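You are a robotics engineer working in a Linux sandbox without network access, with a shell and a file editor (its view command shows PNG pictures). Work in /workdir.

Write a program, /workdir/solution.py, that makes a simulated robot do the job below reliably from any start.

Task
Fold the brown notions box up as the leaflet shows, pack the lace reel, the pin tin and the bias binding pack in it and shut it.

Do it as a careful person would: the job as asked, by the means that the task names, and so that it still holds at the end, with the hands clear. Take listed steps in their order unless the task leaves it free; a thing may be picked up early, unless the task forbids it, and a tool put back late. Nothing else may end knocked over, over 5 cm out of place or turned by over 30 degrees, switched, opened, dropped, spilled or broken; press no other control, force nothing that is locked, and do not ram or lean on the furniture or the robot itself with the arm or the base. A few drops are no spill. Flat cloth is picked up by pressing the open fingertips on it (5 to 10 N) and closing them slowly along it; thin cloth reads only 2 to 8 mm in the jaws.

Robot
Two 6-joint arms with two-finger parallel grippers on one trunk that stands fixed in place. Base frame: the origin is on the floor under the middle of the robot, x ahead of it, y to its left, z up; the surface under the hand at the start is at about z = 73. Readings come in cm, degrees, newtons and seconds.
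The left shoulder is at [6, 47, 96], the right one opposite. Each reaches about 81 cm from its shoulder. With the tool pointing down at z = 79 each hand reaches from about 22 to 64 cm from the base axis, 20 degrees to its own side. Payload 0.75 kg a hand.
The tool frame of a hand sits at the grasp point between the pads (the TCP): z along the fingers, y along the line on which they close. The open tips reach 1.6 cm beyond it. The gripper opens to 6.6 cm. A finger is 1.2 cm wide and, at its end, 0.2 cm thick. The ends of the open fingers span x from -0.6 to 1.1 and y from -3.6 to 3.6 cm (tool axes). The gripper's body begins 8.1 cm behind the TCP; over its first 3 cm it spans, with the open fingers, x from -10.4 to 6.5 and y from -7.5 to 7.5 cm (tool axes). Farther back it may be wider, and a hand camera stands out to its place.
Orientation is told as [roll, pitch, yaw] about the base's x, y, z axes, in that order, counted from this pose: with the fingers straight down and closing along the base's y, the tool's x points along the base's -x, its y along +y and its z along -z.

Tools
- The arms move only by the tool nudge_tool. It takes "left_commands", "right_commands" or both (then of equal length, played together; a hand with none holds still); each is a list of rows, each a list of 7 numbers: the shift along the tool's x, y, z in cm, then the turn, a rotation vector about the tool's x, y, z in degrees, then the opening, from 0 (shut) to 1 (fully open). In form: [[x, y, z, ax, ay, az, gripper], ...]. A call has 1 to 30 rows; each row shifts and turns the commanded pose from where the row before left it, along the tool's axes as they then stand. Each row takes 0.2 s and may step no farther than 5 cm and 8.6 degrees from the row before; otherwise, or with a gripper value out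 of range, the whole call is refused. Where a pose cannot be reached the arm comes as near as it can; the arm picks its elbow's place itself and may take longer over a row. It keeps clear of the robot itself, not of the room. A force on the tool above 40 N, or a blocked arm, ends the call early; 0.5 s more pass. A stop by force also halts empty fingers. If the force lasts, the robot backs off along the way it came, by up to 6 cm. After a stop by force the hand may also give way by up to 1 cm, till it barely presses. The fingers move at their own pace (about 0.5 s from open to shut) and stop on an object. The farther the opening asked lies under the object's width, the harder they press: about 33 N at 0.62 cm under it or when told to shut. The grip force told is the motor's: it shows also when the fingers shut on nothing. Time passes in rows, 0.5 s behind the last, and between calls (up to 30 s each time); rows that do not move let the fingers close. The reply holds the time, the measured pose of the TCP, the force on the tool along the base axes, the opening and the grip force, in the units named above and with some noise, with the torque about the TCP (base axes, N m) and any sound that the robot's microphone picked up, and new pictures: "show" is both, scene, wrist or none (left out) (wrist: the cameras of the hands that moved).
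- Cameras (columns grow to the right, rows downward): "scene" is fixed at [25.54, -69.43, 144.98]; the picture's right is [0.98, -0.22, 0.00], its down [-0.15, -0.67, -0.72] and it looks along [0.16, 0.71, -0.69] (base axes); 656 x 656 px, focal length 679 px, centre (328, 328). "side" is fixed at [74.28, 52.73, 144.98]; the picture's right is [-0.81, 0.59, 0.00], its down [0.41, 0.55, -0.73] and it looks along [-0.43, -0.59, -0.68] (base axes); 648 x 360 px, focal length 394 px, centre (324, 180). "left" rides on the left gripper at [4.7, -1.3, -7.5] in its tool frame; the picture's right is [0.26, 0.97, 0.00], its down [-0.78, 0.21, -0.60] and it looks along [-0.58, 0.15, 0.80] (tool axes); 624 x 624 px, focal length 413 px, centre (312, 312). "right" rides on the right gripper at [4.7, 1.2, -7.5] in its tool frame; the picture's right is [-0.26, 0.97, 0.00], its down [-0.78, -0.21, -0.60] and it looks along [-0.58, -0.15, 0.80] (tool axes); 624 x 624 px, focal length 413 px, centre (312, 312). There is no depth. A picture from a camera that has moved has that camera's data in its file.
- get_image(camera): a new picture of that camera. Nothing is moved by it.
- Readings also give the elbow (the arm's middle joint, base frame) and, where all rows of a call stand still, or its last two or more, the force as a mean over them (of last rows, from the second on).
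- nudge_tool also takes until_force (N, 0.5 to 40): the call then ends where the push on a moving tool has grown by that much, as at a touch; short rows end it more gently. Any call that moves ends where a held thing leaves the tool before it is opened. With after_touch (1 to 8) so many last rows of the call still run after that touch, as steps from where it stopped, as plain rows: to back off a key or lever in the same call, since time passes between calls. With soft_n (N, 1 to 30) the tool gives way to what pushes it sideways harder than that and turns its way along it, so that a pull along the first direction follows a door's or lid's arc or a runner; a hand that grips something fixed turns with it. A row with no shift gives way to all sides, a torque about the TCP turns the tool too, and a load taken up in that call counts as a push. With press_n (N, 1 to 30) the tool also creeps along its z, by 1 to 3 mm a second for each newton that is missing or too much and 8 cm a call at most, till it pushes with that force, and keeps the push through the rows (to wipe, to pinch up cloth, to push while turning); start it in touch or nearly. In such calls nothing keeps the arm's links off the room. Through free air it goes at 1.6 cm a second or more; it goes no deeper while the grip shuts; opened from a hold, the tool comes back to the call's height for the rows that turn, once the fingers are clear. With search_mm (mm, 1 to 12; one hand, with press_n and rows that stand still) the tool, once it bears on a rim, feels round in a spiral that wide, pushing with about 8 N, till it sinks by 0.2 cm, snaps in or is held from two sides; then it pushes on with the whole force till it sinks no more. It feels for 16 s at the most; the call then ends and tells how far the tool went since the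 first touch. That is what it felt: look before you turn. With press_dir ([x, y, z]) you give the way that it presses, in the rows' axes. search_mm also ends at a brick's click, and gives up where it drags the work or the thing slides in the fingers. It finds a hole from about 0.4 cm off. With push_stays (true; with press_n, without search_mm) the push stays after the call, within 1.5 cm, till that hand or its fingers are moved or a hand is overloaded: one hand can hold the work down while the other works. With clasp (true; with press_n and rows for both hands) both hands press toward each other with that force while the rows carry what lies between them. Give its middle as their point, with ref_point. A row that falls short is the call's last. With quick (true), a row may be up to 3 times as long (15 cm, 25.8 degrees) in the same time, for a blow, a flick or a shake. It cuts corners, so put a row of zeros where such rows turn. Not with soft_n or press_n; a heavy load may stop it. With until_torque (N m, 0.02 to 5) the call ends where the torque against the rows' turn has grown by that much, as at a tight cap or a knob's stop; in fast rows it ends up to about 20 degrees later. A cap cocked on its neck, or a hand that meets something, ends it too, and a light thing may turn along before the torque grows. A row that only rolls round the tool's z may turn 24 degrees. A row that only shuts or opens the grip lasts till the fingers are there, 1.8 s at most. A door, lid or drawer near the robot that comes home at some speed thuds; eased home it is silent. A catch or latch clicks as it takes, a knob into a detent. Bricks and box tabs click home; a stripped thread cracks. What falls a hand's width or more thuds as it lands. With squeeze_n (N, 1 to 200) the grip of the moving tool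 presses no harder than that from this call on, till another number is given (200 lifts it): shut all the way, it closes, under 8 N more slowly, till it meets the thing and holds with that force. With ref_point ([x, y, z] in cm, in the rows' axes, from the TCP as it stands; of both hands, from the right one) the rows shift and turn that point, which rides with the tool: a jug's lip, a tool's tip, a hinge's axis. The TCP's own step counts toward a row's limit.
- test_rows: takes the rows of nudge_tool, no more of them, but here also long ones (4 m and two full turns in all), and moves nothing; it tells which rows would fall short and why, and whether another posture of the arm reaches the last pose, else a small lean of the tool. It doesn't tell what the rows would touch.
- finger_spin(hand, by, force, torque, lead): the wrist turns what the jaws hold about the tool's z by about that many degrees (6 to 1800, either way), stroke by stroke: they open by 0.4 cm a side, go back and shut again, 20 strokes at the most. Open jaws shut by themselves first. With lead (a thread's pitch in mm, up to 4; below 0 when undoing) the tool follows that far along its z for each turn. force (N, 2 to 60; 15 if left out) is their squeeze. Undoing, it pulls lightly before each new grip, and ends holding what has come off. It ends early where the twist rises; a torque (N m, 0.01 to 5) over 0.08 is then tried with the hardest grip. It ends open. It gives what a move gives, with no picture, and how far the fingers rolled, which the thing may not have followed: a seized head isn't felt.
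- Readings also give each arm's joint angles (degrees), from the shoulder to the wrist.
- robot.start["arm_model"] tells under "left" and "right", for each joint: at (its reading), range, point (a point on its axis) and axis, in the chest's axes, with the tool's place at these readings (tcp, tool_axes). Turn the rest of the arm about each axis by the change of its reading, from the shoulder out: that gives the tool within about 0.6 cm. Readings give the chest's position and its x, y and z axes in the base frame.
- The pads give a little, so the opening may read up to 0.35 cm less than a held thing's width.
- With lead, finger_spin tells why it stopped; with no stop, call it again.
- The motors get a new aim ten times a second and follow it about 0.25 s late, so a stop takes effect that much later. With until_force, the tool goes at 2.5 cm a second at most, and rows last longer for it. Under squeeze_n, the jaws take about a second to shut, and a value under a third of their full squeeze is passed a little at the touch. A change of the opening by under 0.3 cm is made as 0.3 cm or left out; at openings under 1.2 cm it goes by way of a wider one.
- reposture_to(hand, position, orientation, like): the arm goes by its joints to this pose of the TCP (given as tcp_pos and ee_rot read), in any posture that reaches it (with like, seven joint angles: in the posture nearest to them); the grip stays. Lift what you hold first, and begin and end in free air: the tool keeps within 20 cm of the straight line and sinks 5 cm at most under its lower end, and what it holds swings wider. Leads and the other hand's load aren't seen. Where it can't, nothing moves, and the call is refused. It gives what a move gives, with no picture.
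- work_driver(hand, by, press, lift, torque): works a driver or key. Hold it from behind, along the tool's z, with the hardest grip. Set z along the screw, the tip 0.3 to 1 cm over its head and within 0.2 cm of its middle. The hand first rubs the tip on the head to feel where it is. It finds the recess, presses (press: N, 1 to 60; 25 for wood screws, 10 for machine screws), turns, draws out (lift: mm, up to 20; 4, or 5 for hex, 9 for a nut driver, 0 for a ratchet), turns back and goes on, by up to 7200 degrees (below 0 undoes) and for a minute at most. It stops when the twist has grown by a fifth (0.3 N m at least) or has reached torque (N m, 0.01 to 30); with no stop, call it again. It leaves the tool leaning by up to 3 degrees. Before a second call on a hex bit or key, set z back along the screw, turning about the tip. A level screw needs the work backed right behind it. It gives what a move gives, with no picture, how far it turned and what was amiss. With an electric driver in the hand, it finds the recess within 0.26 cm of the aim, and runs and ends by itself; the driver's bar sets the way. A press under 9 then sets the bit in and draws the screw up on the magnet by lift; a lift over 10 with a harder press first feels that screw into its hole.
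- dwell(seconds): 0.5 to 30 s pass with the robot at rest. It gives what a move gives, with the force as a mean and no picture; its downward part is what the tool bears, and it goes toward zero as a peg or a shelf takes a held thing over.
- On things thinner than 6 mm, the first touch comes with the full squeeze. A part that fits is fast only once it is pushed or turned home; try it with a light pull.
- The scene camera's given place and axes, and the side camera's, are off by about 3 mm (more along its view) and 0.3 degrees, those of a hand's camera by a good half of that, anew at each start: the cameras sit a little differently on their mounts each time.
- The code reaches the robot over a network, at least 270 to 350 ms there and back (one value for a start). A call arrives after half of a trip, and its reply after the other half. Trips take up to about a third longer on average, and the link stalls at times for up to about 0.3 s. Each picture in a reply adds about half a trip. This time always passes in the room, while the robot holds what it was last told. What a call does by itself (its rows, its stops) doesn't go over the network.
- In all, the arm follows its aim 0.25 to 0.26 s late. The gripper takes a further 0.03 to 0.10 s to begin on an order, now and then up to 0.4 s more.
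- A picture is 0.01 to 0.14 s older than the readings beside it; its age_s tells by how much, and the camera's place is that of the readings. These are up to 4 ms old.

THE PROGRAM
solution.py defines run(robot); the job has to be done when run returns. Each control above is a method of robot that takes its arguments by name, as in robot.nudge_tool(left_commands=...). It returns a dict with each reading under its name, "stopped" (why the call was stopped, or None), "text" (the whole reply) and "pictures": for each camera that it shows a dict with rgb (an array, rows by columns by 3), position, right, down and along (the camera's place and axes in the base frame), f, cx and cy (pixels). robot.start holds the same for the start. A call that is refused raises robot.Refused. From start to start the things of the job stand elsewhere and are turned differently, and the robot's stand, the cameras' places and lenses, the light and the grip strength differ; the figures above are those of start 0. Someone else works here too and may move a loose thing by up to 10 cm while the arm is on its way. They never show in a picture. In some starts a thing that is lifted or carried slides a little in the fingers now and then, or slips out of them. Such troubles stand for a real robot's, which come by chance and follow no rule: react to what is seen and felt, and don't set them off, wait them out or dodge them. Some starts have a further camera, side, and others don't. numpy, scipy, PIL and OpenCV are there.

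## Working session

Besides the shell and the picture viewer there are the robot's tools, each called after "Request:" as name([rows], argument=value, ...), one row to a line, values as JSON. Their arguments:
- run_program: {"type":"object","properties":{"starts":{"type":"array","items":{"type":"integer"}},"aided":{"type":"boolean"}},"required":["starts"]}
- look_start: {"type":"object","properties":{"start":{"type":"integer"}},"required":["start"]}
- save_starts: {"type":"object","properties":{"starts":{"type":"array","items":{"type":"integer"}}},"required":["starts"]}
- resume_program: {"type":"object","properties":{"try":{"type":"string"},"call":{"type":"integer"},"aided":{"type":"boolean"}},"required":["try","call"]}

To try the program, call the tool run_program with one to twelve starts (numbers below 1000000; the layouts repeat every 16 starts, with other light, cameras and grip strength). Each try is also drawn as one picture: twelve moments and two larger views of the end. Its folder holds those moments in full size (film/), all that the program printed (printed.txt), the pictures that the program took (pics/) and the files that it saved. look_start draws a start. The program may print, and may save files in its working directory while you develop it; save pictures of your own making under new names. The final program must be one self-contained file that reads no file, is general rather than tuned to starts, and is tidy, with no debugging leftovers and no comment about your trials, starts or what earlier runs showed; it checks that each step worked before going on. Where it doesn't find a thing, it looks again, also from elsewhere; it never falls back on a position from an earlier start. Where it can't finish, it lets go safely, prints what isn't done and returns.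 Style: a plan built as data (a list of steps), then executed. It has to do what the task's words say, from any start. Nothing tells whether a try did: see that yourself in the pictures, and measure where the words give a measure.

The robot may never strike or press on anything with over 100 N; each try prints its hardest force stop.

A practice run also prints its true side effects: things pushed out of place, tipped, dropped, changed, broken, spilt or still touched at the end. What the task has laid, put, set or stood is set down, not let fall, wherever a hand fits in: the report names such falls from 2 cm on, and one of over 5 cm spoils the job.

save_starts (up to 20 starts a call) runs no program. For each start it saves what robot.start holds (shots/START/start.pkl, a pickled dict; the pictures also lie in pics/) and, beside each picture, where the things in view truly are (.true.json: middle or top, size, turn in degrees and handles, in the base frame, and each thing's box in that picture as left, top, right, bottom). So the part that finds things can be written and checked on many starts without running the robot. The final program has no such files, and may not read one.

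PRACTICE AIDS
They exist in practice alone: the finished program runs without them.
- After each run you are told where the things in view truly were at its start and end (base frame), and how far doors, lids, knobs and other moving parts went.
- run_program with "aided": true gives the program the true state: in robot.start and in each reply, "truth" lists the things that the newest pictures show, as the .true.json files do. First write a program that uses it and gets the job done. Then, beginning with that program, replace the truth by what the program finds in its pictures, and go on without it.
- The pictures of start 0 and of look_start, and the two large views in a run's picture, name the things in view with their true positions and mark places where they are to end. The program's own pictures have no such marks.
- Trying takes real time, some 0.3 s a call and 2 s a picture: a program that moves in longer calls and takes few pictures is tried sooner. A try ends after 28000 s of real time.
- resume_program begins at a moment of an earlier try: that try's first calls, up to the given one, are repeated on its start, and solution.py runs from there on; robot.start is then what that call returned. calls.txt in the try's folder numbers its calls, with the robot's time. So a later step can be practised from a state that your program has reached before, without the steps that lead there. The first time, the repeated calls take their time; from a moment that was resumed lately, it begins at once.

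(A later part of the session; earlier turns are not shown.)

```bash
cd /workdir; cat src/00_head.py src/10_arm.py
```

```text
"""Fold the notions box, pack the lace reel, the pin tin and the bias binding pack, and shut it.

The job is the list PLAN at the end of the file. Every step looks at the box with a hand camera,
acts, looks again to check the result, and is repeated if the check fails.

Units are cm, degrees and newtons. The box has its own frame: u across, v from the front wall
toward the lid, z up from the middle of the floor card. Points of a panel are given as they lie in
the flat blank.
"""
import itertools
from collections import namedtuple
from contextlib import suppress
from functools import cached_property, partial

import cv2
import numpy as np
from scipy.spatial import cKDTree
from scipy.spatial.transform import Rotation


class Trouble(Exception):
    """A step did not come out as it should."""


# ---------------------------------------------------------------------------------- geometry

X, Y, UP = np.eye(3)
TABLE = 73.0


def unit(vector):
    return np.asarray(vector, float) / np.linalg.norm(vector)


def cos(angle):
    return np.cos(np.radians(angle))


def sin(angle):
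    return np.sin(np.radians(angle))


def atan(y, x):
    return np.degrees(np.arctan2(y, x))


def wrap(angle):
    return (angle + 180) % 360 - 180


def turn(vector):
    """The rotation matrix of a rotation vector."""
    return cv2.Rodrigues(np.radians(np.asarray(vector, float)))[0]


def turn_of(matrix):
    """The rotation vector of a rotation matrix."""
    return Rotation.from_matrix(matrix).as_rotvec(degrees=True)


def heading(angle):
    return np.array([cos(angle), sin(angle), 0.0])


def grid(*axes):
    """All combinations of the given values, one to a row."""
    return np.stack(np.meshgrid(*axes, indexing="ij"), -1).reshape(-1, len(axes))


def span(half, step):
    """Values from -half to half, zero among them."""
    count = int(half / step)
    return np.arange(-count, count + 1) * step


def outside(corners, points):
    """How far points lie outside the convex hull of the corners, seen from above."""
    hull = cv2.convexHull(np.float32(corners)[:, :2])
    return -np.array([cv2.pointPolygonTest(hull, (float(point[0]), float(point[1])), True) for point in points])


# ---------------------------------------------------------------------------------- the arms

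TIP = 1.6  # from the TCP to the fingertips
OPEN = 6.6
ROWS = 30  # to a call
TOOL = 19.97  # from the wrist to the TCP
UPPER_ARM = np.array([5.955, 0, 30])
FOREARM = 30.0
LOWEST = np.array([-175, -104, 20, -175, -105, -175])
HIGHEST = np.array([175, 70, 178, 175, 126, 175])
GIVE = np.array([0.87, 0.26, 0.2, 0.69, 0.33, 8.0])  # degrees that each joint yields to a N m
ERROR_SPREAD = np.r_[[1.5] * 6, [0.2] * 3]  # of the joints' zeros and of the camera's turn on its mount
FINGERS_DOWN = np.diag([-1.0, 1.0, -1.0])


class Aim(namedtuple("Aim", "position axes width load")):
    """A true pose for the tool, an opening, and the force and torque that the tool will meet there."""

    def shifted(self, shift):
        return self._replace(position=self.position + shift)

    def raised(self, height):
        return self.shifted(height * UP).free()

    def opened(self, width):
        return self._replace(width=width)

    def free(self):
        return self._replace(load=np.zeros(6))

    def against(self, force, point=None):
        lever = TIP * self.axes[:, 2] if point is None else point - self.position
        return self._replace(load=np.r_[force, np.cross(lever, force)])


def tool_axes(pointing, closing):
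    pointing = unit(pointing)
    closing = unit(closing - pointing * (closing @ pointing))
    return np.column_stack([np.cross(closing, pointing), closing, pointing])


def fingertip(point, axes, width=0.0, finger=0, corner=0.0, force=(0, 0, 0)):
    """The aim that brings one fingertip (finger -1 or 1), or the middle between both, to a point."""
    position = point - axes @ [corner, finger * width / 2, TIP]
    return Aim(position, axes, width, None).against(np.asarray(force, float), point)


def low_corner(axes, down=-UP):
    """Where along the tool's x a fingertip first touches a surface that lies in the given direction."""
    return 0.6 * np.clip(axes[:, 0] @ down / 0.05, -1, 1)


class Arm:
    """Kinematics and motion of one arm. Its joints are soft and their zeros are off, so every command
    is corrected for the calibrated zeros, for gravity, for friction and for the expected load."""

    def __init__(self, link, name, side):
        self.link, self.name, self.side = link, name, side
        model = link.readings["arm_model"][name]
        self.shoulder = np.round(link.readings["chest position"], 1) + model["point"][1]
        self.signs = np.array([-side, 1, 1, -side, 1, -side])
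        self.errors, self.camera_shift = np.zeros(9), np.zeros(3)
        self.opening = min(self.width, OPEN)
        self.steady = self.stale = False
        self.adopt()

    def reading(self, name):
        return self.link.readings[f"{self.name}_{name}"]

    @property
    def width(self):
        return self.reading("width")

    def read_pose(self):
        axes = Rotation.from_euler("xyz", self.reading("ee_rot"), degrees=True).as_matrix() @ FINGERS_DOWN
        return np.array(self.reading("tcp_pos")), axes

    def adopt(self):
        """Take the present pose as the target."""
        self.target, self.command = self.joints(), self.read_pose()
        self.friction, self.load, self.drifted = np.zeros(6), np.zeros(6), True

    def chain(self, joints):
        waist = turn(UP * joints[0])
        upper = waist @ turn(Y * joints[1])
        elbow = self.shoulder + upper @ UPPER_ARM
        fore = upper @ turn(Y * joints[2])
        wrist = elbow + FOREARM * fore[:, 2]
        rolled = fore @ turn(UP * joints[3])
        tool = rolled @ turn(Y * joints[4]) @ turn(UP * joints[5])
        pivots = np.array([self.shoulder, self.shoulder, elbow, elbow, wrist, wrist])
        axes = np.array([UP, waist[:, 1], waist[:, 1], fore[:, 2], rolled[:, 1], tool[:, 2]])
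        return wrist + TOOL * tool[:, 2], tool, pivots, axes

    def forward(self, joints):
        return self.chain(joints)[:2]

    def jacobian(self, joints):
        position, _, pivots, axes = self.chain(joints)
        return np.vstack([np.cross(axes, position - pivots).T, axes.T])

    def stretch(self, aim):
        return np.linalg.norm(aim.position - TOOL * aim.axes[:, 2] - self.shoulder)

    def inverse(self, position, axes, near=None):
        """True joint angles for a pose, or None where it is out of reach."""
        wrist = position - TOOL * axes[:, 2] - self.shoulder
        upper, offset = np.linalg.norm(UPPER_ARM), atan(UPPER_ARM[0], UPPER_ARM[2])
        bend = (wrist @ wrist - upper ** 2 - FOREARM ** 2) / (2 * upper * FOREARM)
        if abs(bend) > 1:
            return None
        bend = np.degrees(np.arccos(bend))
        waist = atan(wrist[1], wrist[0])
        lift = atan(np.hypot(*wrist[:2]), wrist[2]) - atan(FOREARM * sin(bend), upper + FOREARM * cos(bend)) - offset
        rest = (turn(UP * waist) @ turn(Y * (lift + bend + offset))).T @ axes
        joints = np.array([waist, lift, bend + offset, atan(rest[1, 2], rest[0, 2]),
                           atan(np.hypot(rest[0, 2], rest[1, 2]), rest[2, 2]), atan(rest[2, 1], -rest[2, 0])])
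        flipped = wrap(joints * [1, 1, 1, 1, -1, 1] + [0, 0, 0, 180, 0, 180])
        if near is not None and np.abs(flipped - near).sum() < np.abs(joints - near).sum():
            joints = flipped
        return joints if (joints > LOWEST + 1).all() and (joints < HIGHEST - 1).all() else None

    def reaches(self, aims, stretch=57.5):
        """Whether the arm can pass through these aims with some play left in every joint."""
        path = [self.inverse(aim.position, aim.axes) for aim in aims]
        if any(joints is None for joints in path) or max(map(self.stretch, aims)) > stretch:
            return False
        path = np.array(path)
        return bool((path[:, 3:] > [-120, 12, -170]).all() and (path[:, 3:] < [120, 120, 170]).all()
                    and (np.abs(np.diff(path, axis=0)) < 120).all())

    def joints(self):
        """The joint readings, sharpened by the finer reading of the tool's pose."""
        joints = np.array(self.reading("joint angles"), float)[[0, 1, 3, 4, 5, 6]] * self.signs
        position, axes = self.forward(joints)
        read_position, read_axes = self.read_pose()
        slope = np.vstack([self.jacobian(joints) * np.r_[[np.radians(2.5)] * 3, 1, 1, 1][:, None], np.eye(6)])
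        misfit = np.r_[2.5 * (read_position - position), turn_of(read_axes @ axes.T), np.zeros(6)]
        return joints + np.linalg.lstsq(slope, misfit, rcond=None)[0]

    def pose(self):
        """Where the tool truly is."""
        return Aim(*self.forward(self.joints() + self.errors[:6]), self.width, np.zeros(6))

    def aim(self):
        """Where the tool is meant to be."""
        return Aim(*self.forward(self.target + self.errors[:6]), self.opening, self.load)

    def solve(self, position, axes, near=None):
        joints = self.inverse(position, axes, None if near is None else near + self.errors[:6])
        if joints is None:
            raise Trouble(f"the {self.name} hand cannot reach {np.round(position)}")
        return joints - self.errors[:6]

    def ordered_pose(self):
        """The pose to command so that the arm comes to rest at its target."""
        _, tool, pivots, axes = self.chain(self.target)
        masses = ((0.8, (pivots[1] + pivots[2]) / 2), (0.7, (pivots[2] + pivots[4]) / 2),
                  (0.9, pivots[4] + 7 * tool[:, 2]))
        shoulder, elbow = (sum(np.cross(centre - pivots[joint], -0.0981 * mass * UP) @ axes[joint]
                               for mass, centre in masses[joint - 1:]) for joint in (1, 2))
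        sag = np.array([0, 0.145 * shoulder, 0.11 * elbow, 0, 0, 0])
        sticking = self.friction * [0.12, 0.35 + 0.055 * abs(shoulder), 0.3, 0.15, 0.2, 0.15]
        yielding = GIVE * (self.jacobian(self.target).T @ self.load) / 100
        return self.forward(self.target - sag + sticking - yielding)

    def advance(self, joints, opening, load):
        if not self.steady:
            self.friction = np.clip(self.friction + (joints - self.target) / 0.12, -1, 1)
        self.target, self.opening, self.load = joints, opening, load
        return (*self.ordered_pose(), opening)

    def row_to(self, position, axes, opening):
        """The row that takes the command to a pose, or as far toward it as a row may go."""
        old_position, old_axes = self.command
        shift, spin = old_axes.T @ (position - old_position), turn_of(old_axes.T @ axes)
        share = 1 / max(1, np.linalg.norm(shift) / 4.9, np.linalg.norm(spin) / 8.5)
        self.command = old_position + old_axes @ shift * share, old_axes @ turn(spin * share)
        return [*map(float, np.r_[shift, spin] * share), float(np.clip(opening / OPEN, 0, 1))]

    def rows_needed(self, aim, step, spin):
        start = self.aim()
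        return max(1, np.linalg.norm(aim.position - start.position) / step,
                   np.linalg.norm(turn_of(start.axes.T @ aim.axes)) / spin,
                   np.linalg.norm((aim.load - start.load)[:3]) / 5)

    def glide(self, aim, count):
        """Commands for a straight move to an aim."""
        start = self.aim()
        spin = turn_of(start.axes.T @ aim.axes)
        return [self.advance(self.solve(start.position + share * (aim.position - start.position),
                                        start.axes @ turn(share * spin), self.target),
                             aim.width, start.load + share * (aim.load - start.load))
                for share in np.arange(1, count + 1) / count]

    def go(self, *aims, **options):
        return self.link.move({self: aims}, **options)

    def press(self, force, *aims, way=-UP, push_stays=True, **options):
        """Go through the aims while the tool bears with a force."""
        direction = [float(x) for x in aims[len(aims) // 2].axes.T @ way]
        self.drifted = True
        return self.go(*aims, press_n=float(force), press_dir=direction, push_stays=push_stays, **options)

    def home_in(self, aim):
        """Go to an aim and make up for what the readings show to be missing sideways. Gives that correction."""
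        shift = np.zeros(3)
        for _ in range(4):
            self.go(*[aim.shifted(shift)] * 2, step=1)
            miss = (aim.position - self.pose().position) * [1, 1, 0]
            if np.linalg.norm(miss) < 0.12:
                break
            shift = shift + 0.8 * miss
        return shift

    def brace(self, way):
        """From now on, allow for the joints' friction as for a motion in this direction."""
        self.friction, self.steady = np.sign(np.linalg.solve(self.jacobian(self.target), np.r_[way, 0, 0, 0])), True
        self.friction[[0, 3, 5]] = 0

    def settle(self):
        """Set the command afresh, in free air, after it has crept or been reset."""
        self.steady, self.load, self.friction = False, np.zeros(6), np.sign(self.target - self.joints())
        position, axes = self.ordered_pose()
        angles = Rotation.from_matrix(axes @ FINGERS_DOWN).as_euler("xyz", degrees=True)
        self.link.call("reposture_to", hand=self.name, position=position.tolist(), orientation=angles.tolist(),
                       like=np.insert(self.target * self.signs, 2, 0).tolist())
        self.command, self.drifted = (position, axes), False

    def rise(self, height):
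        """Lift the fingertips straight up to a height."""
        aim = self.aim()
        self.steady = False
        lift = height - (aim.position + TIP * aim.axes[:, 2])[2]
        if lift > 0.3:
            self.go(aim.free(), self.within_reach(aim.raised(lift)), step=3)
        if self.drifted:
            self.settle()

    def within_reach(self, aim):
        """The aim, drawn in toward the shoulder as far as the arm needs."""
        inward = unit((self.shoulder - aim.position) * [1, 1, 0])
        while self.stretch(aim) > 59.3 and (self.shoulder - aim.position) @ inward > 10:
            aim = aim.shifted(0.5 * inward)
        return aim

    def travel(self, aim, height=82.0, **options):
        """Rise, swing over by the joints with the fingertips above a height, and come down to the aim."""
        self.rise(height)
        above = self.within_reach(aim.raised(max(0, height - (aim.position + TIP * aim.axes[:, 2])[2])))
        start, goal = self.target, self.solve(above.position, above.axes)
        count = int(max(self.rows_needed(above, 4, 7), np.abs(goal - start).max() / 6)) + 1
        path = []
        for share in np.arange(1, count + 1) / count:
            position, axes = self.forward(start + share * (goal - start) + self.errors[:6])
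            lack = max(0, height - (position + TIP * axes[:, 2])[2])
            path.append(self.within_reach(Aim(position + lack * UP, axes, aim.width, np.zeros(6))))
        if np.linalg.norm(above.position - aim.position) > 0.01:
            path.append(aim.free())
        self.go(*path, step=4.5, spin=8, **options)

    def picture(self):
        return View(self.link.call("get_image", camera=self.name)["pictures"][self.name], self)


class Link:
    """The robot with its two arms and its latest readings."""

    def __init__(self, robot):
        self.robot, self.readings, self.sounds = robot, dict(robot.start), ""
        self.arms = [Arm(self, "left", 1), Arm(self, "right", -1)]

    def call(self, control, **arguments):
        try:
            reply = getattr(self.robot, control)(**arguments)
        except self.robot.Refused as refusal:
            for arm in self.arms:
                arm.drifted = True
            raise Trouble(f"{control} was refused: {refusal}") from refusal
        self.readings.update(reply)
        self.sounds += reply.get("heard") or ""
        return reply

    def fixed_views(self):
        names = [name for name in self.robot.start["pictures"] if name not in ("left", "right")]
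        return [View(self.call("get_image", camera=name)["pictures"][name]) for name in names]

    def move(self, ways, step=2.5, spin=5.0, **options):
        """Take one or both arms through their aims, in step with each other."""
        commands = {arm: [] for arm in ways}
        try:
            for index in range(max(map(len, ways.values()))):
                aims = {arm: way[min(index, len(way) - 1)] for arm, way in ways.items()}
                count = int(np.ceil(max(arm.rows_needed(aim, step, spin) for arm, aim in aims.items()) - 1e-3))
                for arm, aim in aims.items():
                    commands[arm] += arm.glide(aim, count)
        except Trouble:
            for arm in ways:
                arm.target, arm.load, arm.drifted = arm.joints(), np.zeros(6), True
            raise
        done, total = 0, len(next(iter(commands.values())))
        while done < total:
            self.restore([arm for arm in self.arms if arm not in ways])
            reply = self.call("nudge_tool", **options, **{
                f"{arm.name}_commands": [arm.row_to(*command) for command in planned[done:done + ROWS]]
                for arm, planned in commands.items()})
            stopped = reply["stopped"] or ""
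            if stopped:
                for arm in self.arms:
                    arm.command, arm.drifted, arm.stale = arm.read_pose(), True, arm not in ways
            if "left the tool" in stopped:
                done += int(stopped.split("row ")[1].split()[0])
            elif stopped or "out of reach" in reply["text"]:
                for arm in ways:
                    arm.adopt()
                raise Trouble(stopped or "an arm fell short of its aim")
            else:
                done += ROWS

    def restore(self, arms):
        """A stop resets both commands; give an idle arm its own back, so that it goes on holding."""
        for arm in arms:
            if arm.stale:
                arm.stale = False
                command = (*arm.ordered_pose(), arm.opening)
                self.call("nudge_tool", **{f"{arm.name}_commands": [arm.row_to(*command) for _ in range(2)]})
```

```bash
cd /workdir; cat src/20_box.py src/50_job.py src/60_goods.py
```

```text
# ---------------------------------------------------------------------------------- the box

SKIN = 0.15  # half the thickness of the card
TABS = 3.1, 6.4  # where the inner wall's tabs and the floor's slots begin and end, to either side

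Panel = namedtuple("Panel", "parent hinge outward length outline")


def blank_panels():
    """The panels of the blank. Each outline runs anticlockwise and begins with the hinge."""
    middle = {
        "floor": (None, 0, 0, [(8.65, -6.9), (8.65, 6.9)]),
        "front wall": ("floor", -6.9, -1, [(8.74, -6.9), (8.74, -11.7)]),
        "wall top": ("front wall", -11.7, -1, [(8.37, -11.7), (8.37, -12.41)]),
        "inner wall": ("wall top", -12.41, -1, [(8.33, -12.41), (8.12, -17.0)]),
        "back wall": ("floor", 6.9, 1, [(8.65, 6.9), (8.65, 11.7)]),
        "lid": ("back wall", 11.7, 1, [(8.2, 11.7), (8.2, 24.5)]),
        "flap": ("lid", 24.5, 1, [(7.7, 24.5), (6.6, 28.45)]),
    }
    paired = {
        "side": ("floor", (8.65, 0), (1, 0), 4.8, [(8.65, 6.57), (8.65, -6.57), (13.45, -6.57), (13.45, 6.57)]),
        "front ear": ("side", (8.65, -6.57), (0, -1), 6.0,
                      [(13.28, -6.57), (8.95, -6.57), (8.95, -12.55), (12.28, -12.55), (13.28, -10.5)]),
        "back ear": ("side", (8.65, 6.57), (0, 1), 5.4,
                     [(8.95, 6.57), (13.28, 6.57), (13.28, 10.1), (12.28, 12.0), (8.95, 12.0)]),
        "wing": ("lid", (8.2, 19.3), (1, 0), 4.0,
                 [(8.2, 23.7), (8.2, 12.1), (9.3, 12.5), (10.4, 13.4), (11.4, 14.8), (12.2, 16.5), (12.2, 22.2)]),
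    }
    panels = {}
    for name, (parent, v, way, (near, far)) in middle.items():
        outline = np.array([(-near[0], near[1]), near, far, (-far[0], far[1])])
        if way < 0:
            outline = outline * [-1, 1]
        panels[name] = Panel(parent, v * Y, way * Y, abs(far[1] - near[1]), outline)
    for (name, (parent, hinge, outward, length, outline)), (word, way) in itertools.product(
            paired.items(), (("left", -1), ("right", 1))):
        outline = np.array(outline) * [way, 1]
        if way < 0:
            outline = np.roll(outline[::-1], 2, 0)
        panels[f"{word} {name}"] = Panel(parent if parent in middle else f"{word} {parent}",
                                         np.array([way * hinge[0], hinge[1], 0]),
                                         np.array([way * outward[0], outward[1], 0]), length, outline)
    return panels


PANELS = blank_panels()
NAMES = list(PANELS)


class Box:
    """The place of the box (x, y, yaw) and the angle of each crease, 0 when flat."""

    def __init__(self, place, angles=None):
        self.place = np.array(place, float)
        self.angles = {name: 0.0 for name in PANELS} | (angles or {})
        self.frames = {}

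    def __getitem__(self, name):
        return self.angles[name]

    def bent(self, angles):
        return Box(self.place, self.angles | angles)

    def moved(self, place):
        return Box(place, self.angles)

    def frame(self, name="floor"):
        """The rotation and shift that take points of the flat blank to where this panel has them."""
        if name not in self.frames:
            parent, hinge, outward, _, _ = PANELS[name]
            if parent is None:
                self.frames[name] = turn(UP * self.place[2]), np.array([*self.place[:2], TABLE + SKIN])
            else:
                axes, origin = self.frame(parent)
                fold = turn(np.array([outward[1], -outward[0], 0]) * self.angles[name])
                self.frames[name] = axes @ fold, origin + axes @ (hinge - fold @ hinge)
        return self.frames[name]

    def point(self, name, u, v, z=0.0):
        axes, origin = self.frame(name)
        return origin + axes @ [u, v, z]

    def outside(self, name, distance, gap=0.0, along=0.0):
        """The point on a panel's outer face at a distance from its hinge, or a gap off that face."""
        _, hinge, outward, _, _ = PANELS[name]
        return self.point(name, *(hinge + distance * outward + along * np.cross(outward, UP) - (SKIN + gap) * UP))

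    def normal(self, name):
        """The way that a panel moves when it is folded further."""
        return self.frame(name)[0][:, 2]

    def hinge(self, name):
        """The middle of a panel's hinge, and the way that the panel points when it is unfolded."""
        parent, hinge, outward, _, _ = PANELS[name]
        return self.point(parent, *hinge), self.frame(parent)[0] @ outward

    @property
    def across(self):
        return heading(self.place[2])

    @property
    def backward(self):
        return heading(self.place[2] + 90)

    def footprint(self):
        """The corners of all panels, seen from above."""
        return np.array([self.point(name, *corner)[:2] for name in PANELS for corner in PANELS[name].outline])


def edge_samples(spacing=0.4):
    """Points along all edges of the card: the panel, the point, the edge's outward normal, and the panel
    whose crease runs there (the floor's number for a free edge)."""
    rows = []
    for number, (name, panel) in enumerate(PANELS.items()):
        for index, (start, end) in enumerate(zip(panel.outline, np.roll(panel.outline, -1, 0))):
            length, way = np.linalg.norm(end - start), unit(end - start)
            for distance in np.arange(0.3, length - 0.25, spacing):
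                point, normal = np.r_[start + distance * way, 0], np.array([way[1], -way[0], 0])
                joined = [k for k, child in enumerate(PANELS.values())
                          if child.parent == name and child.outward @ normal > 0.99]
                crease = number if index == 0 and panel.parent else joined[0] if joined else 0
                if name == "inner wall" and normal[1] < -0.99 and TABS[0] < abs(point[0]) < TABS[1]:
                    point += 0.27 * normal
                rows.append((number, point, normal, crease))
    for way, u, (v, facing) in itertools.product((-1, 1), np.arange(*TABS, spacing), ((-6.0, -1), (-6.45, 1))):
        rows.append((0, np.array([way * u, v, 0]), facing * Y, 0))
    return [np.array(column) for column in zip(*rows)]


EDGE_PANEL, EDGE_POINT, EDGE_NORMAL, EDGE_CREASE = edge_samples()


# ---------------------------------------------------------------------------------- looking

SIGHT = unit([-0.4, 0, 0.92])  # the clearest line of sight of a hand camera, in tool axes
EYE = np.array([4.7, 0, -7.5])

# roll of the tool, lean along the arm, lean across it, distance of the camera
CALIBRATION_VIEWS = [(0, 0, 0, 30), (75, 10, 0, 24), (40, -10, -15, 24), (0, 15, -28, 27),
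                     (0, 25, 0, 29), (0, 12, 28, 27), (-75, 10, 0, 24), (-125, 20, 0, 27)]
SURVEY_SPOTS = [(46, 32), (60, 30), (36, 42), (54, 46), (36, 22), (62, 14)]


class Job:
    """What is known of the box and the goods, and which hand has which part."""

    def __init__(self, robot):
        self.link = Link(robot)
        self.arms = self.link.arms
        self.box = None
        self.calibrated = False
        self.goods = {}  # where each thing lies on the table
        self.packed = set()
        self.table = None  # the points of the table top with nothing on them but the box and the goods
        self.holding = {}  # the arms that hold the box, and how
        self.creased = set()  # the panels that have been bent as far as they need

    @property
    def clicks(self):
        return self.link.sounds.count("click")

    @property
    def way(self):
        """1 if the lid lies toward the robot's left, else -1."""
        return 1 if self.box.backward[1] > 0 else -1

    @property
    def front(self):
        """The arm on the side of the front wall."""
        return self.arms[self.way > 0]

    @property
    def back(self):
        return self.arms[self.way < 0]

    def station(self, spot):
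        """The place of a box for a spot (x, y, yaw) that is given as for a lid toward the robot's left."""
        return np.array([spot[0], self.way * spot[1], 90 + self.way * (spot[2] - 90)])

    def on_table(self, points):
        return cKDTree(self.table).query(np.asarray(points)[:, :2])[0] < 0.75

    @property
    def front_station(self):
        """Where the blank is best worked on, as far as the table leaves room beyond its front end."""
        for y in (-14, -13, -12, -11):
            box = Box(self.station((37.4, y, 0)))
            if self.on_table([box.point("floor", u, v) for u, v in grid(span(4, 1), range(-20, -14))]).mean() > 0.97:
                break
        return box.place


def bearing(arm, point):
    return atan(point[1] - arm.shoulder[1], point[0] - arm.shoulder[0])


def leaning(direction, lean):
    """Tool axes with the fingers leaning in a direction and the jaws level."""
    return tool_axes(heading(direction) * sin(lean) - UP * cos(lean), heading(direction + 90))


def arm_axes(arm, point, lean=0.0, sideways=0.0, roll=0.0):
    """Tool axes that lean away from the shoulder, and sideways, on the way to a point."""
    direction = bearing(arm, point)
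    return turn(heading(direction) * sideways * arm.side) @ leaning(direction, lean) @ turn(UP * roll * arm.side)


def looking_at(arm, point, axes, distance):
    """The aim from which the open hand's camera sees a point, or as near to it as the arm reaches."""
    aim = Aim(point - axes @ (EYE + distance * SIGHT), axes, OPEN, np.zeros(6))
    inward = unit((arm.shoulder - point) * [1, 1, 0])
    while arm.stretch(aim) > 57:
        aim = aim.shifted(inward)
    return aim


def least_lean(arm, plan, leans=range(0, 50, 5), stretch=56.5):
    """The first lean for which the arm reaches all the aims of a plan."""
    for lean in leans:
        if arm.reaches(plan(lean), stretch):
            return lean
    raise Trouble(f"the work is out of the {arm.name} hand's reach")


def rest(job, *arms, height=90):
    for arm in arms or job.arms:
        job.holding.pop(arm, None)
        arm.travel(Aim(np.array([30, 33 * arm.side, 99.0]), FINGERS_DOWN, OPEN, np.zeros(6)), height)


def fits(box, views):
    gain, counted = box_agreement(box, views)
    return counted > 25 and gain > 0.55 * counted


def see(job, views, *names, swing=35):
    """Bring the place of the box, and the angles of the named creases, up to date."""
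    def follow(box):
        box = search_place(box, views, box.place + grid(span(1.6, 0.4), span(1.6, 0.4), span(6, 1.5)), 0.3)
        for name in names * min(2, len(names)):
            expected = job.box[name]
            box = search_angle(box, views, name, max(-18 * ("ear" in name), expected - swing), min(expected + swing, 112))
        return fit_box(box, views, loose=names)

    box = follow(job.box)
    if not fits(box, views):
        wide = views + job.link.fixed_views()
        box = search_place(job.box, wide, job.box.place + grid(span(13, 1), span(13, 1), span(45, 5)), 0.9)
        box = follow(box)
    job.box = box
    return fits(box, views)


def look(job, arm, point, *names, axes=None, distance=21.0, height=82.0, swing=35):
    """Look at a point of the box, and from farther off if what is seen there does not fit."""
    for farther, roll in ((0, 0), (8, 25), (12, -25)):
        tool = arm_axes(arm, point) if axes is None else axes
        arm.travel(looking_at(arm, point, tool @ turn(UP * roll), distance + farther), height)
        if see(job, [arm.picture()], *names, swing=swing):
            return
    raise Trouble("the box is not seen as expected")


def calibrate(job):
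    """Find the blank, look at it from several sides with each hand, and learn the arms' errors."""
    rest(job)
    fixed = job.link.fixed_views()
    box, views = find_blank(fixed), []
    for arm in job.arms:
        spot = min((box.point("floor", 0, v) for v in (-6, 17)), key=lambda p: np.linalg.norm(p - arm.shoulder))
        spot[0] = min(spot[0], 44)
        for roll, lean, sideways, distance in CALIBRATION_VIEWS:
            aim = looking_at(arm, spot, arm_axes(arm, spot, lean, sideways, roll), distance)
            if arm.reaches([aim]):
                arm.travel(aim)
                views.append(arm.picture())
        rest(job, arm)
    job.box = fit_calibration(box, job.arms, views)
    job.calibrated = sum(fits(job.box, [view]) for view in views) >= len(views) - 1


def survey(job):
    """Look over the table until all goods that are not packed have been found, and note where it is bare."""
    views, job.goods = [], {}
    for number, (x, y) in enumerate(SURVEY_SPOTS):
        for arm in job.arms:
            if arm not in job.holding:
                spot = np.array([x, y * arm.side, TABLE])
                arm.travel(looking_at(arm, spot, arm_axes(arm, spot), 34), 92)
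                views.append(arm.picture())
        fresh = views[-len(job.arms):] + (job.link.fixed_views() if number == 1 else [])
        for name, view in itertools.product(GOODS, fresh):
            if name not in job.goods and name not in job.packed:
                place = spot_good(GOODS[name], view)
                if place is not None:
                    job.goods[name] = place
        views += fresh[len(job.arms):]
        if number and len(job.goods) + len(job.packed) == len(GOODS):
            break
    if job.table is None or not job.holding:
        points = grid(np.arange(20, 76.0), np.arange(-60, 61.0), [TABLE])
        free = bare_table(views, points) | (outside(job.box.footprint(), points) < 1.5) & (points[:, 0] > 29)
        for name, place in job.goods.items():
            free |= np.linalg.norm(points[:, :2] - place[:2], axis=1) < radius(GOODS[name]) + 2
        job.table = points[free, :2]
    rest(job, *(arm for arm in job.arms if arm not in job.holding))


# ---------------------------------------------------------------------------------- handling the goods

LID_STATION, NEAR_WING_STATION, LAST_STATION = (38.0, -6.5, 0), (39.0, -9.0, -14), (38.0, 0.0, 0)
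PACKING_LEAN = 15
GRIP_DEPTH = 1.2

Grasp = namedtuple("Grasp", "arm direction lean")


def gripping(good, foot, direction, lean, width=0.0):
    """The aim that has the jaws across a thing that stands on this point; the tool leans in a direction."""
    point = foot + (good.height - GRIP_DEPTH + 0.6 * sin(lean)) * UP + 0.5 * sin(lean) * heading(direction)
    return fingertip(point, leaning(direction, lean)).opened(width)


def foot_of(place):
    return np.array([*place[:2], TABLE])


def choose_grasp(job, name, leans):
    """The most upright grasp within reach whose fingers stay clear of the other goods, or None."""
    good, place = GOODS[name], job.goods[name]
    foot, options = foot_of(place), []
    for arm in job.arms:
        radial = bearing(arm, foot)
        if is_round(good):
            directions = [(radial + skew, abs(skew) / 30) for skew in range(-90, 91, 15)]
        else:
            directions = [(place[2] + half + skew, abs(skew) * 3 + abs(wrap(place[2] + half - radial)) / 30)
                          for half in (0, 180) for skew in (0, -10, 10, -20, 20)]
        for (direction, cost), lean in itertools.product(directions, leans):
            aim = gripping(good, foot, direction, lean)
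            if arm.reaches([aim, aim.raised(6)], 58):
                fingers = foot[:2] + np.outer((-4, 4), aim.axes[:2, 1])
                room = min([np.linalg.norm(fingers - other[:2], axis=1).min() - radius(GOODS[key])
                            for key, other in job.goods.items() if key != name], default=9)
                options.append((cost + lean + 20 * max(0, 1.5 - room) + arm.stretch(aim) / 10,
                                Grasp(arm, direction, lean)))
    return min(options, key=lambda option: option[0])[1] if options else None


def pick_up(job, name, leans, height):
    """Look at a thing from close by, take it and lift it. Gives the grasp."""
    good = GOODS[name]
    for _ in range(4):
        if name not in job.goods:
            survey(job)
        grasp = choose_grasp(job, name, leans) if name in job.goods else None
        if grasp is None:
            raise Trouble(f"the {name} is not found within reach")
        arm, expected = grasp.arm, job.goods.pop(name)
        aim = gripping(good, foot_of(expected), *grasp[1:], OPEN)
        arm.travel(looking_at(arm, foot_of(expected) + good.height * UP, aim.axes, 18), height)
        place = spot_good(good, arm.picture())
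        if place is not None:
            job.goods[name] = place
            if np.linalg.norm((place - expected)[:2]) < 2 and (is_round(good) or abs(sin(place[2] - expected[2])) < 0.3):
                break
    else:
        raise Trouble(f"the {name} does not stay where it was seen")
    grasp = grasp._replace(direction=grasp.direction + (0 if is_round(good) else wrap(2 * (place[2] - expected[2])) / 2))
    aim = gripping(good, foot_of(job.goods.pop(name)), *grasp[1:], OPEN)
    arm.go(aim.raised(3), aim, step=2)
    arm.go(*[aim.opened(0)] * 7, squeeze_n=10)
    arm.go(aim.opened(0).raised(2))
    if not has(arm, good):
        if arm.width > 1:
            arm.go(aim.opened(0), *[aim] * 3)
        arm.go(aim.raised(6))
        raise Trouble(f"the {name} is not in the hand")
    return grasp


def has(arm, good):
    return abs(arm.width - good.width) < 0.6


def set_down(name, grasp, foot, height):
    """Carry the thing over, lower it on to this point and let go."""
    good, arm = GOODS[name], grasp.arm
    aim = gripping(good, foot - 0.05 * UP, *grasp[1:])
    arm.travel(aim.raised(min(6.5, height - foot[2])), height)
    if has(arm, good):
        arm.go(aim.raised(1.5), step=2)
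    if not has(arm, good):
        raise Trouble(f"the {name} has slipped from the hand")
    arm.go(aim.raised(0.5), aim)
    free = aim.opened(good.width + 0.7)
    arm.go(*[free] * 3, free.raised(1.5), free.raised(6.5), step=2)


def clearance(job, points):
    """How far points of the table are from all ground that the box will cover."""
    first, last = job.box.moved(job.front_station), job.box.moved(job.station(LAST_STATION))
    sliding = [*job.box.footprint(), *first.footprint(), first.point("floor", 0, -19)[:2]]
    packing = [last.point("floor", u, v) for u in (-12.5, 12.5) for v in (-12, 28)]
    return np.minimum(outside(sliding, points), outside(packing, points))


def in_the_way(job, name):
    """Whether a thing lies where the box has to go, or too far off to be packed from there."""
    return (name not in job.goods or clearance(job, [job.goods[name][:2]])[0] < radius(GOODS[name]) + 1.5
            or choose_grasp(job, name, [PACKING_LEAN]) is None)


def parking_spot(job, name, arm, origin):
    """The bare spot clear of the box's way, and easy to reach, that lies nearest to where the thing was."""
    size, table = radius(GOODS[name]), job.table
    reach = np.linalg.norm(table - arm.shoulder[:2], axis=1)
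    disc = (np.linalg.norm(grid(span(9, 1), span(9, 1)), axis=1) <= size + 1.5).sum()
    bare = cKDTree(table).query_ball_point(table, size + 1.5, return_length=True) / disc
    room = np.min([np.linalg.norm(table - other[:2], axis=1) - radius(GOODS[key]) - size
                   for key, other in job.goods.items()] + [np.full(len(table), 9.0)], 0)
    cost = (np.linalg.norm(table - origin[:2], axis=1) + 300 * (1 - bare) + 20 * np.maximum(0, 3 - room)
            + 20 * np.maximum(0, size + 2.5 - clearance(job, table)) + 20 * np.maximum(0, reach - 57))
    return foot_of(table[np.argmin(cost)])


def move_aside(job, name):
    if name not in job.goods:
        return survey(job)
    origin = job.goods[name]
    grasp = pick_up(job, name, range(PACKING_LEAN, 50, 5), 82)
    spot = parking_spot(job, name, grasp.arm, origin)
    grasp = grasp._replace(direction=bearing(grasp.arm, spot))
    set_down(name, grasp, spot, 79)
    grasp.arm.travel(looking_at(grasp.arm, spot, grasp.arm.aim().axes, 20))
    place = spot_good(GOODS[name], grasp.arm.picture())
    if place is not None:
        job.goods[name] = place
```

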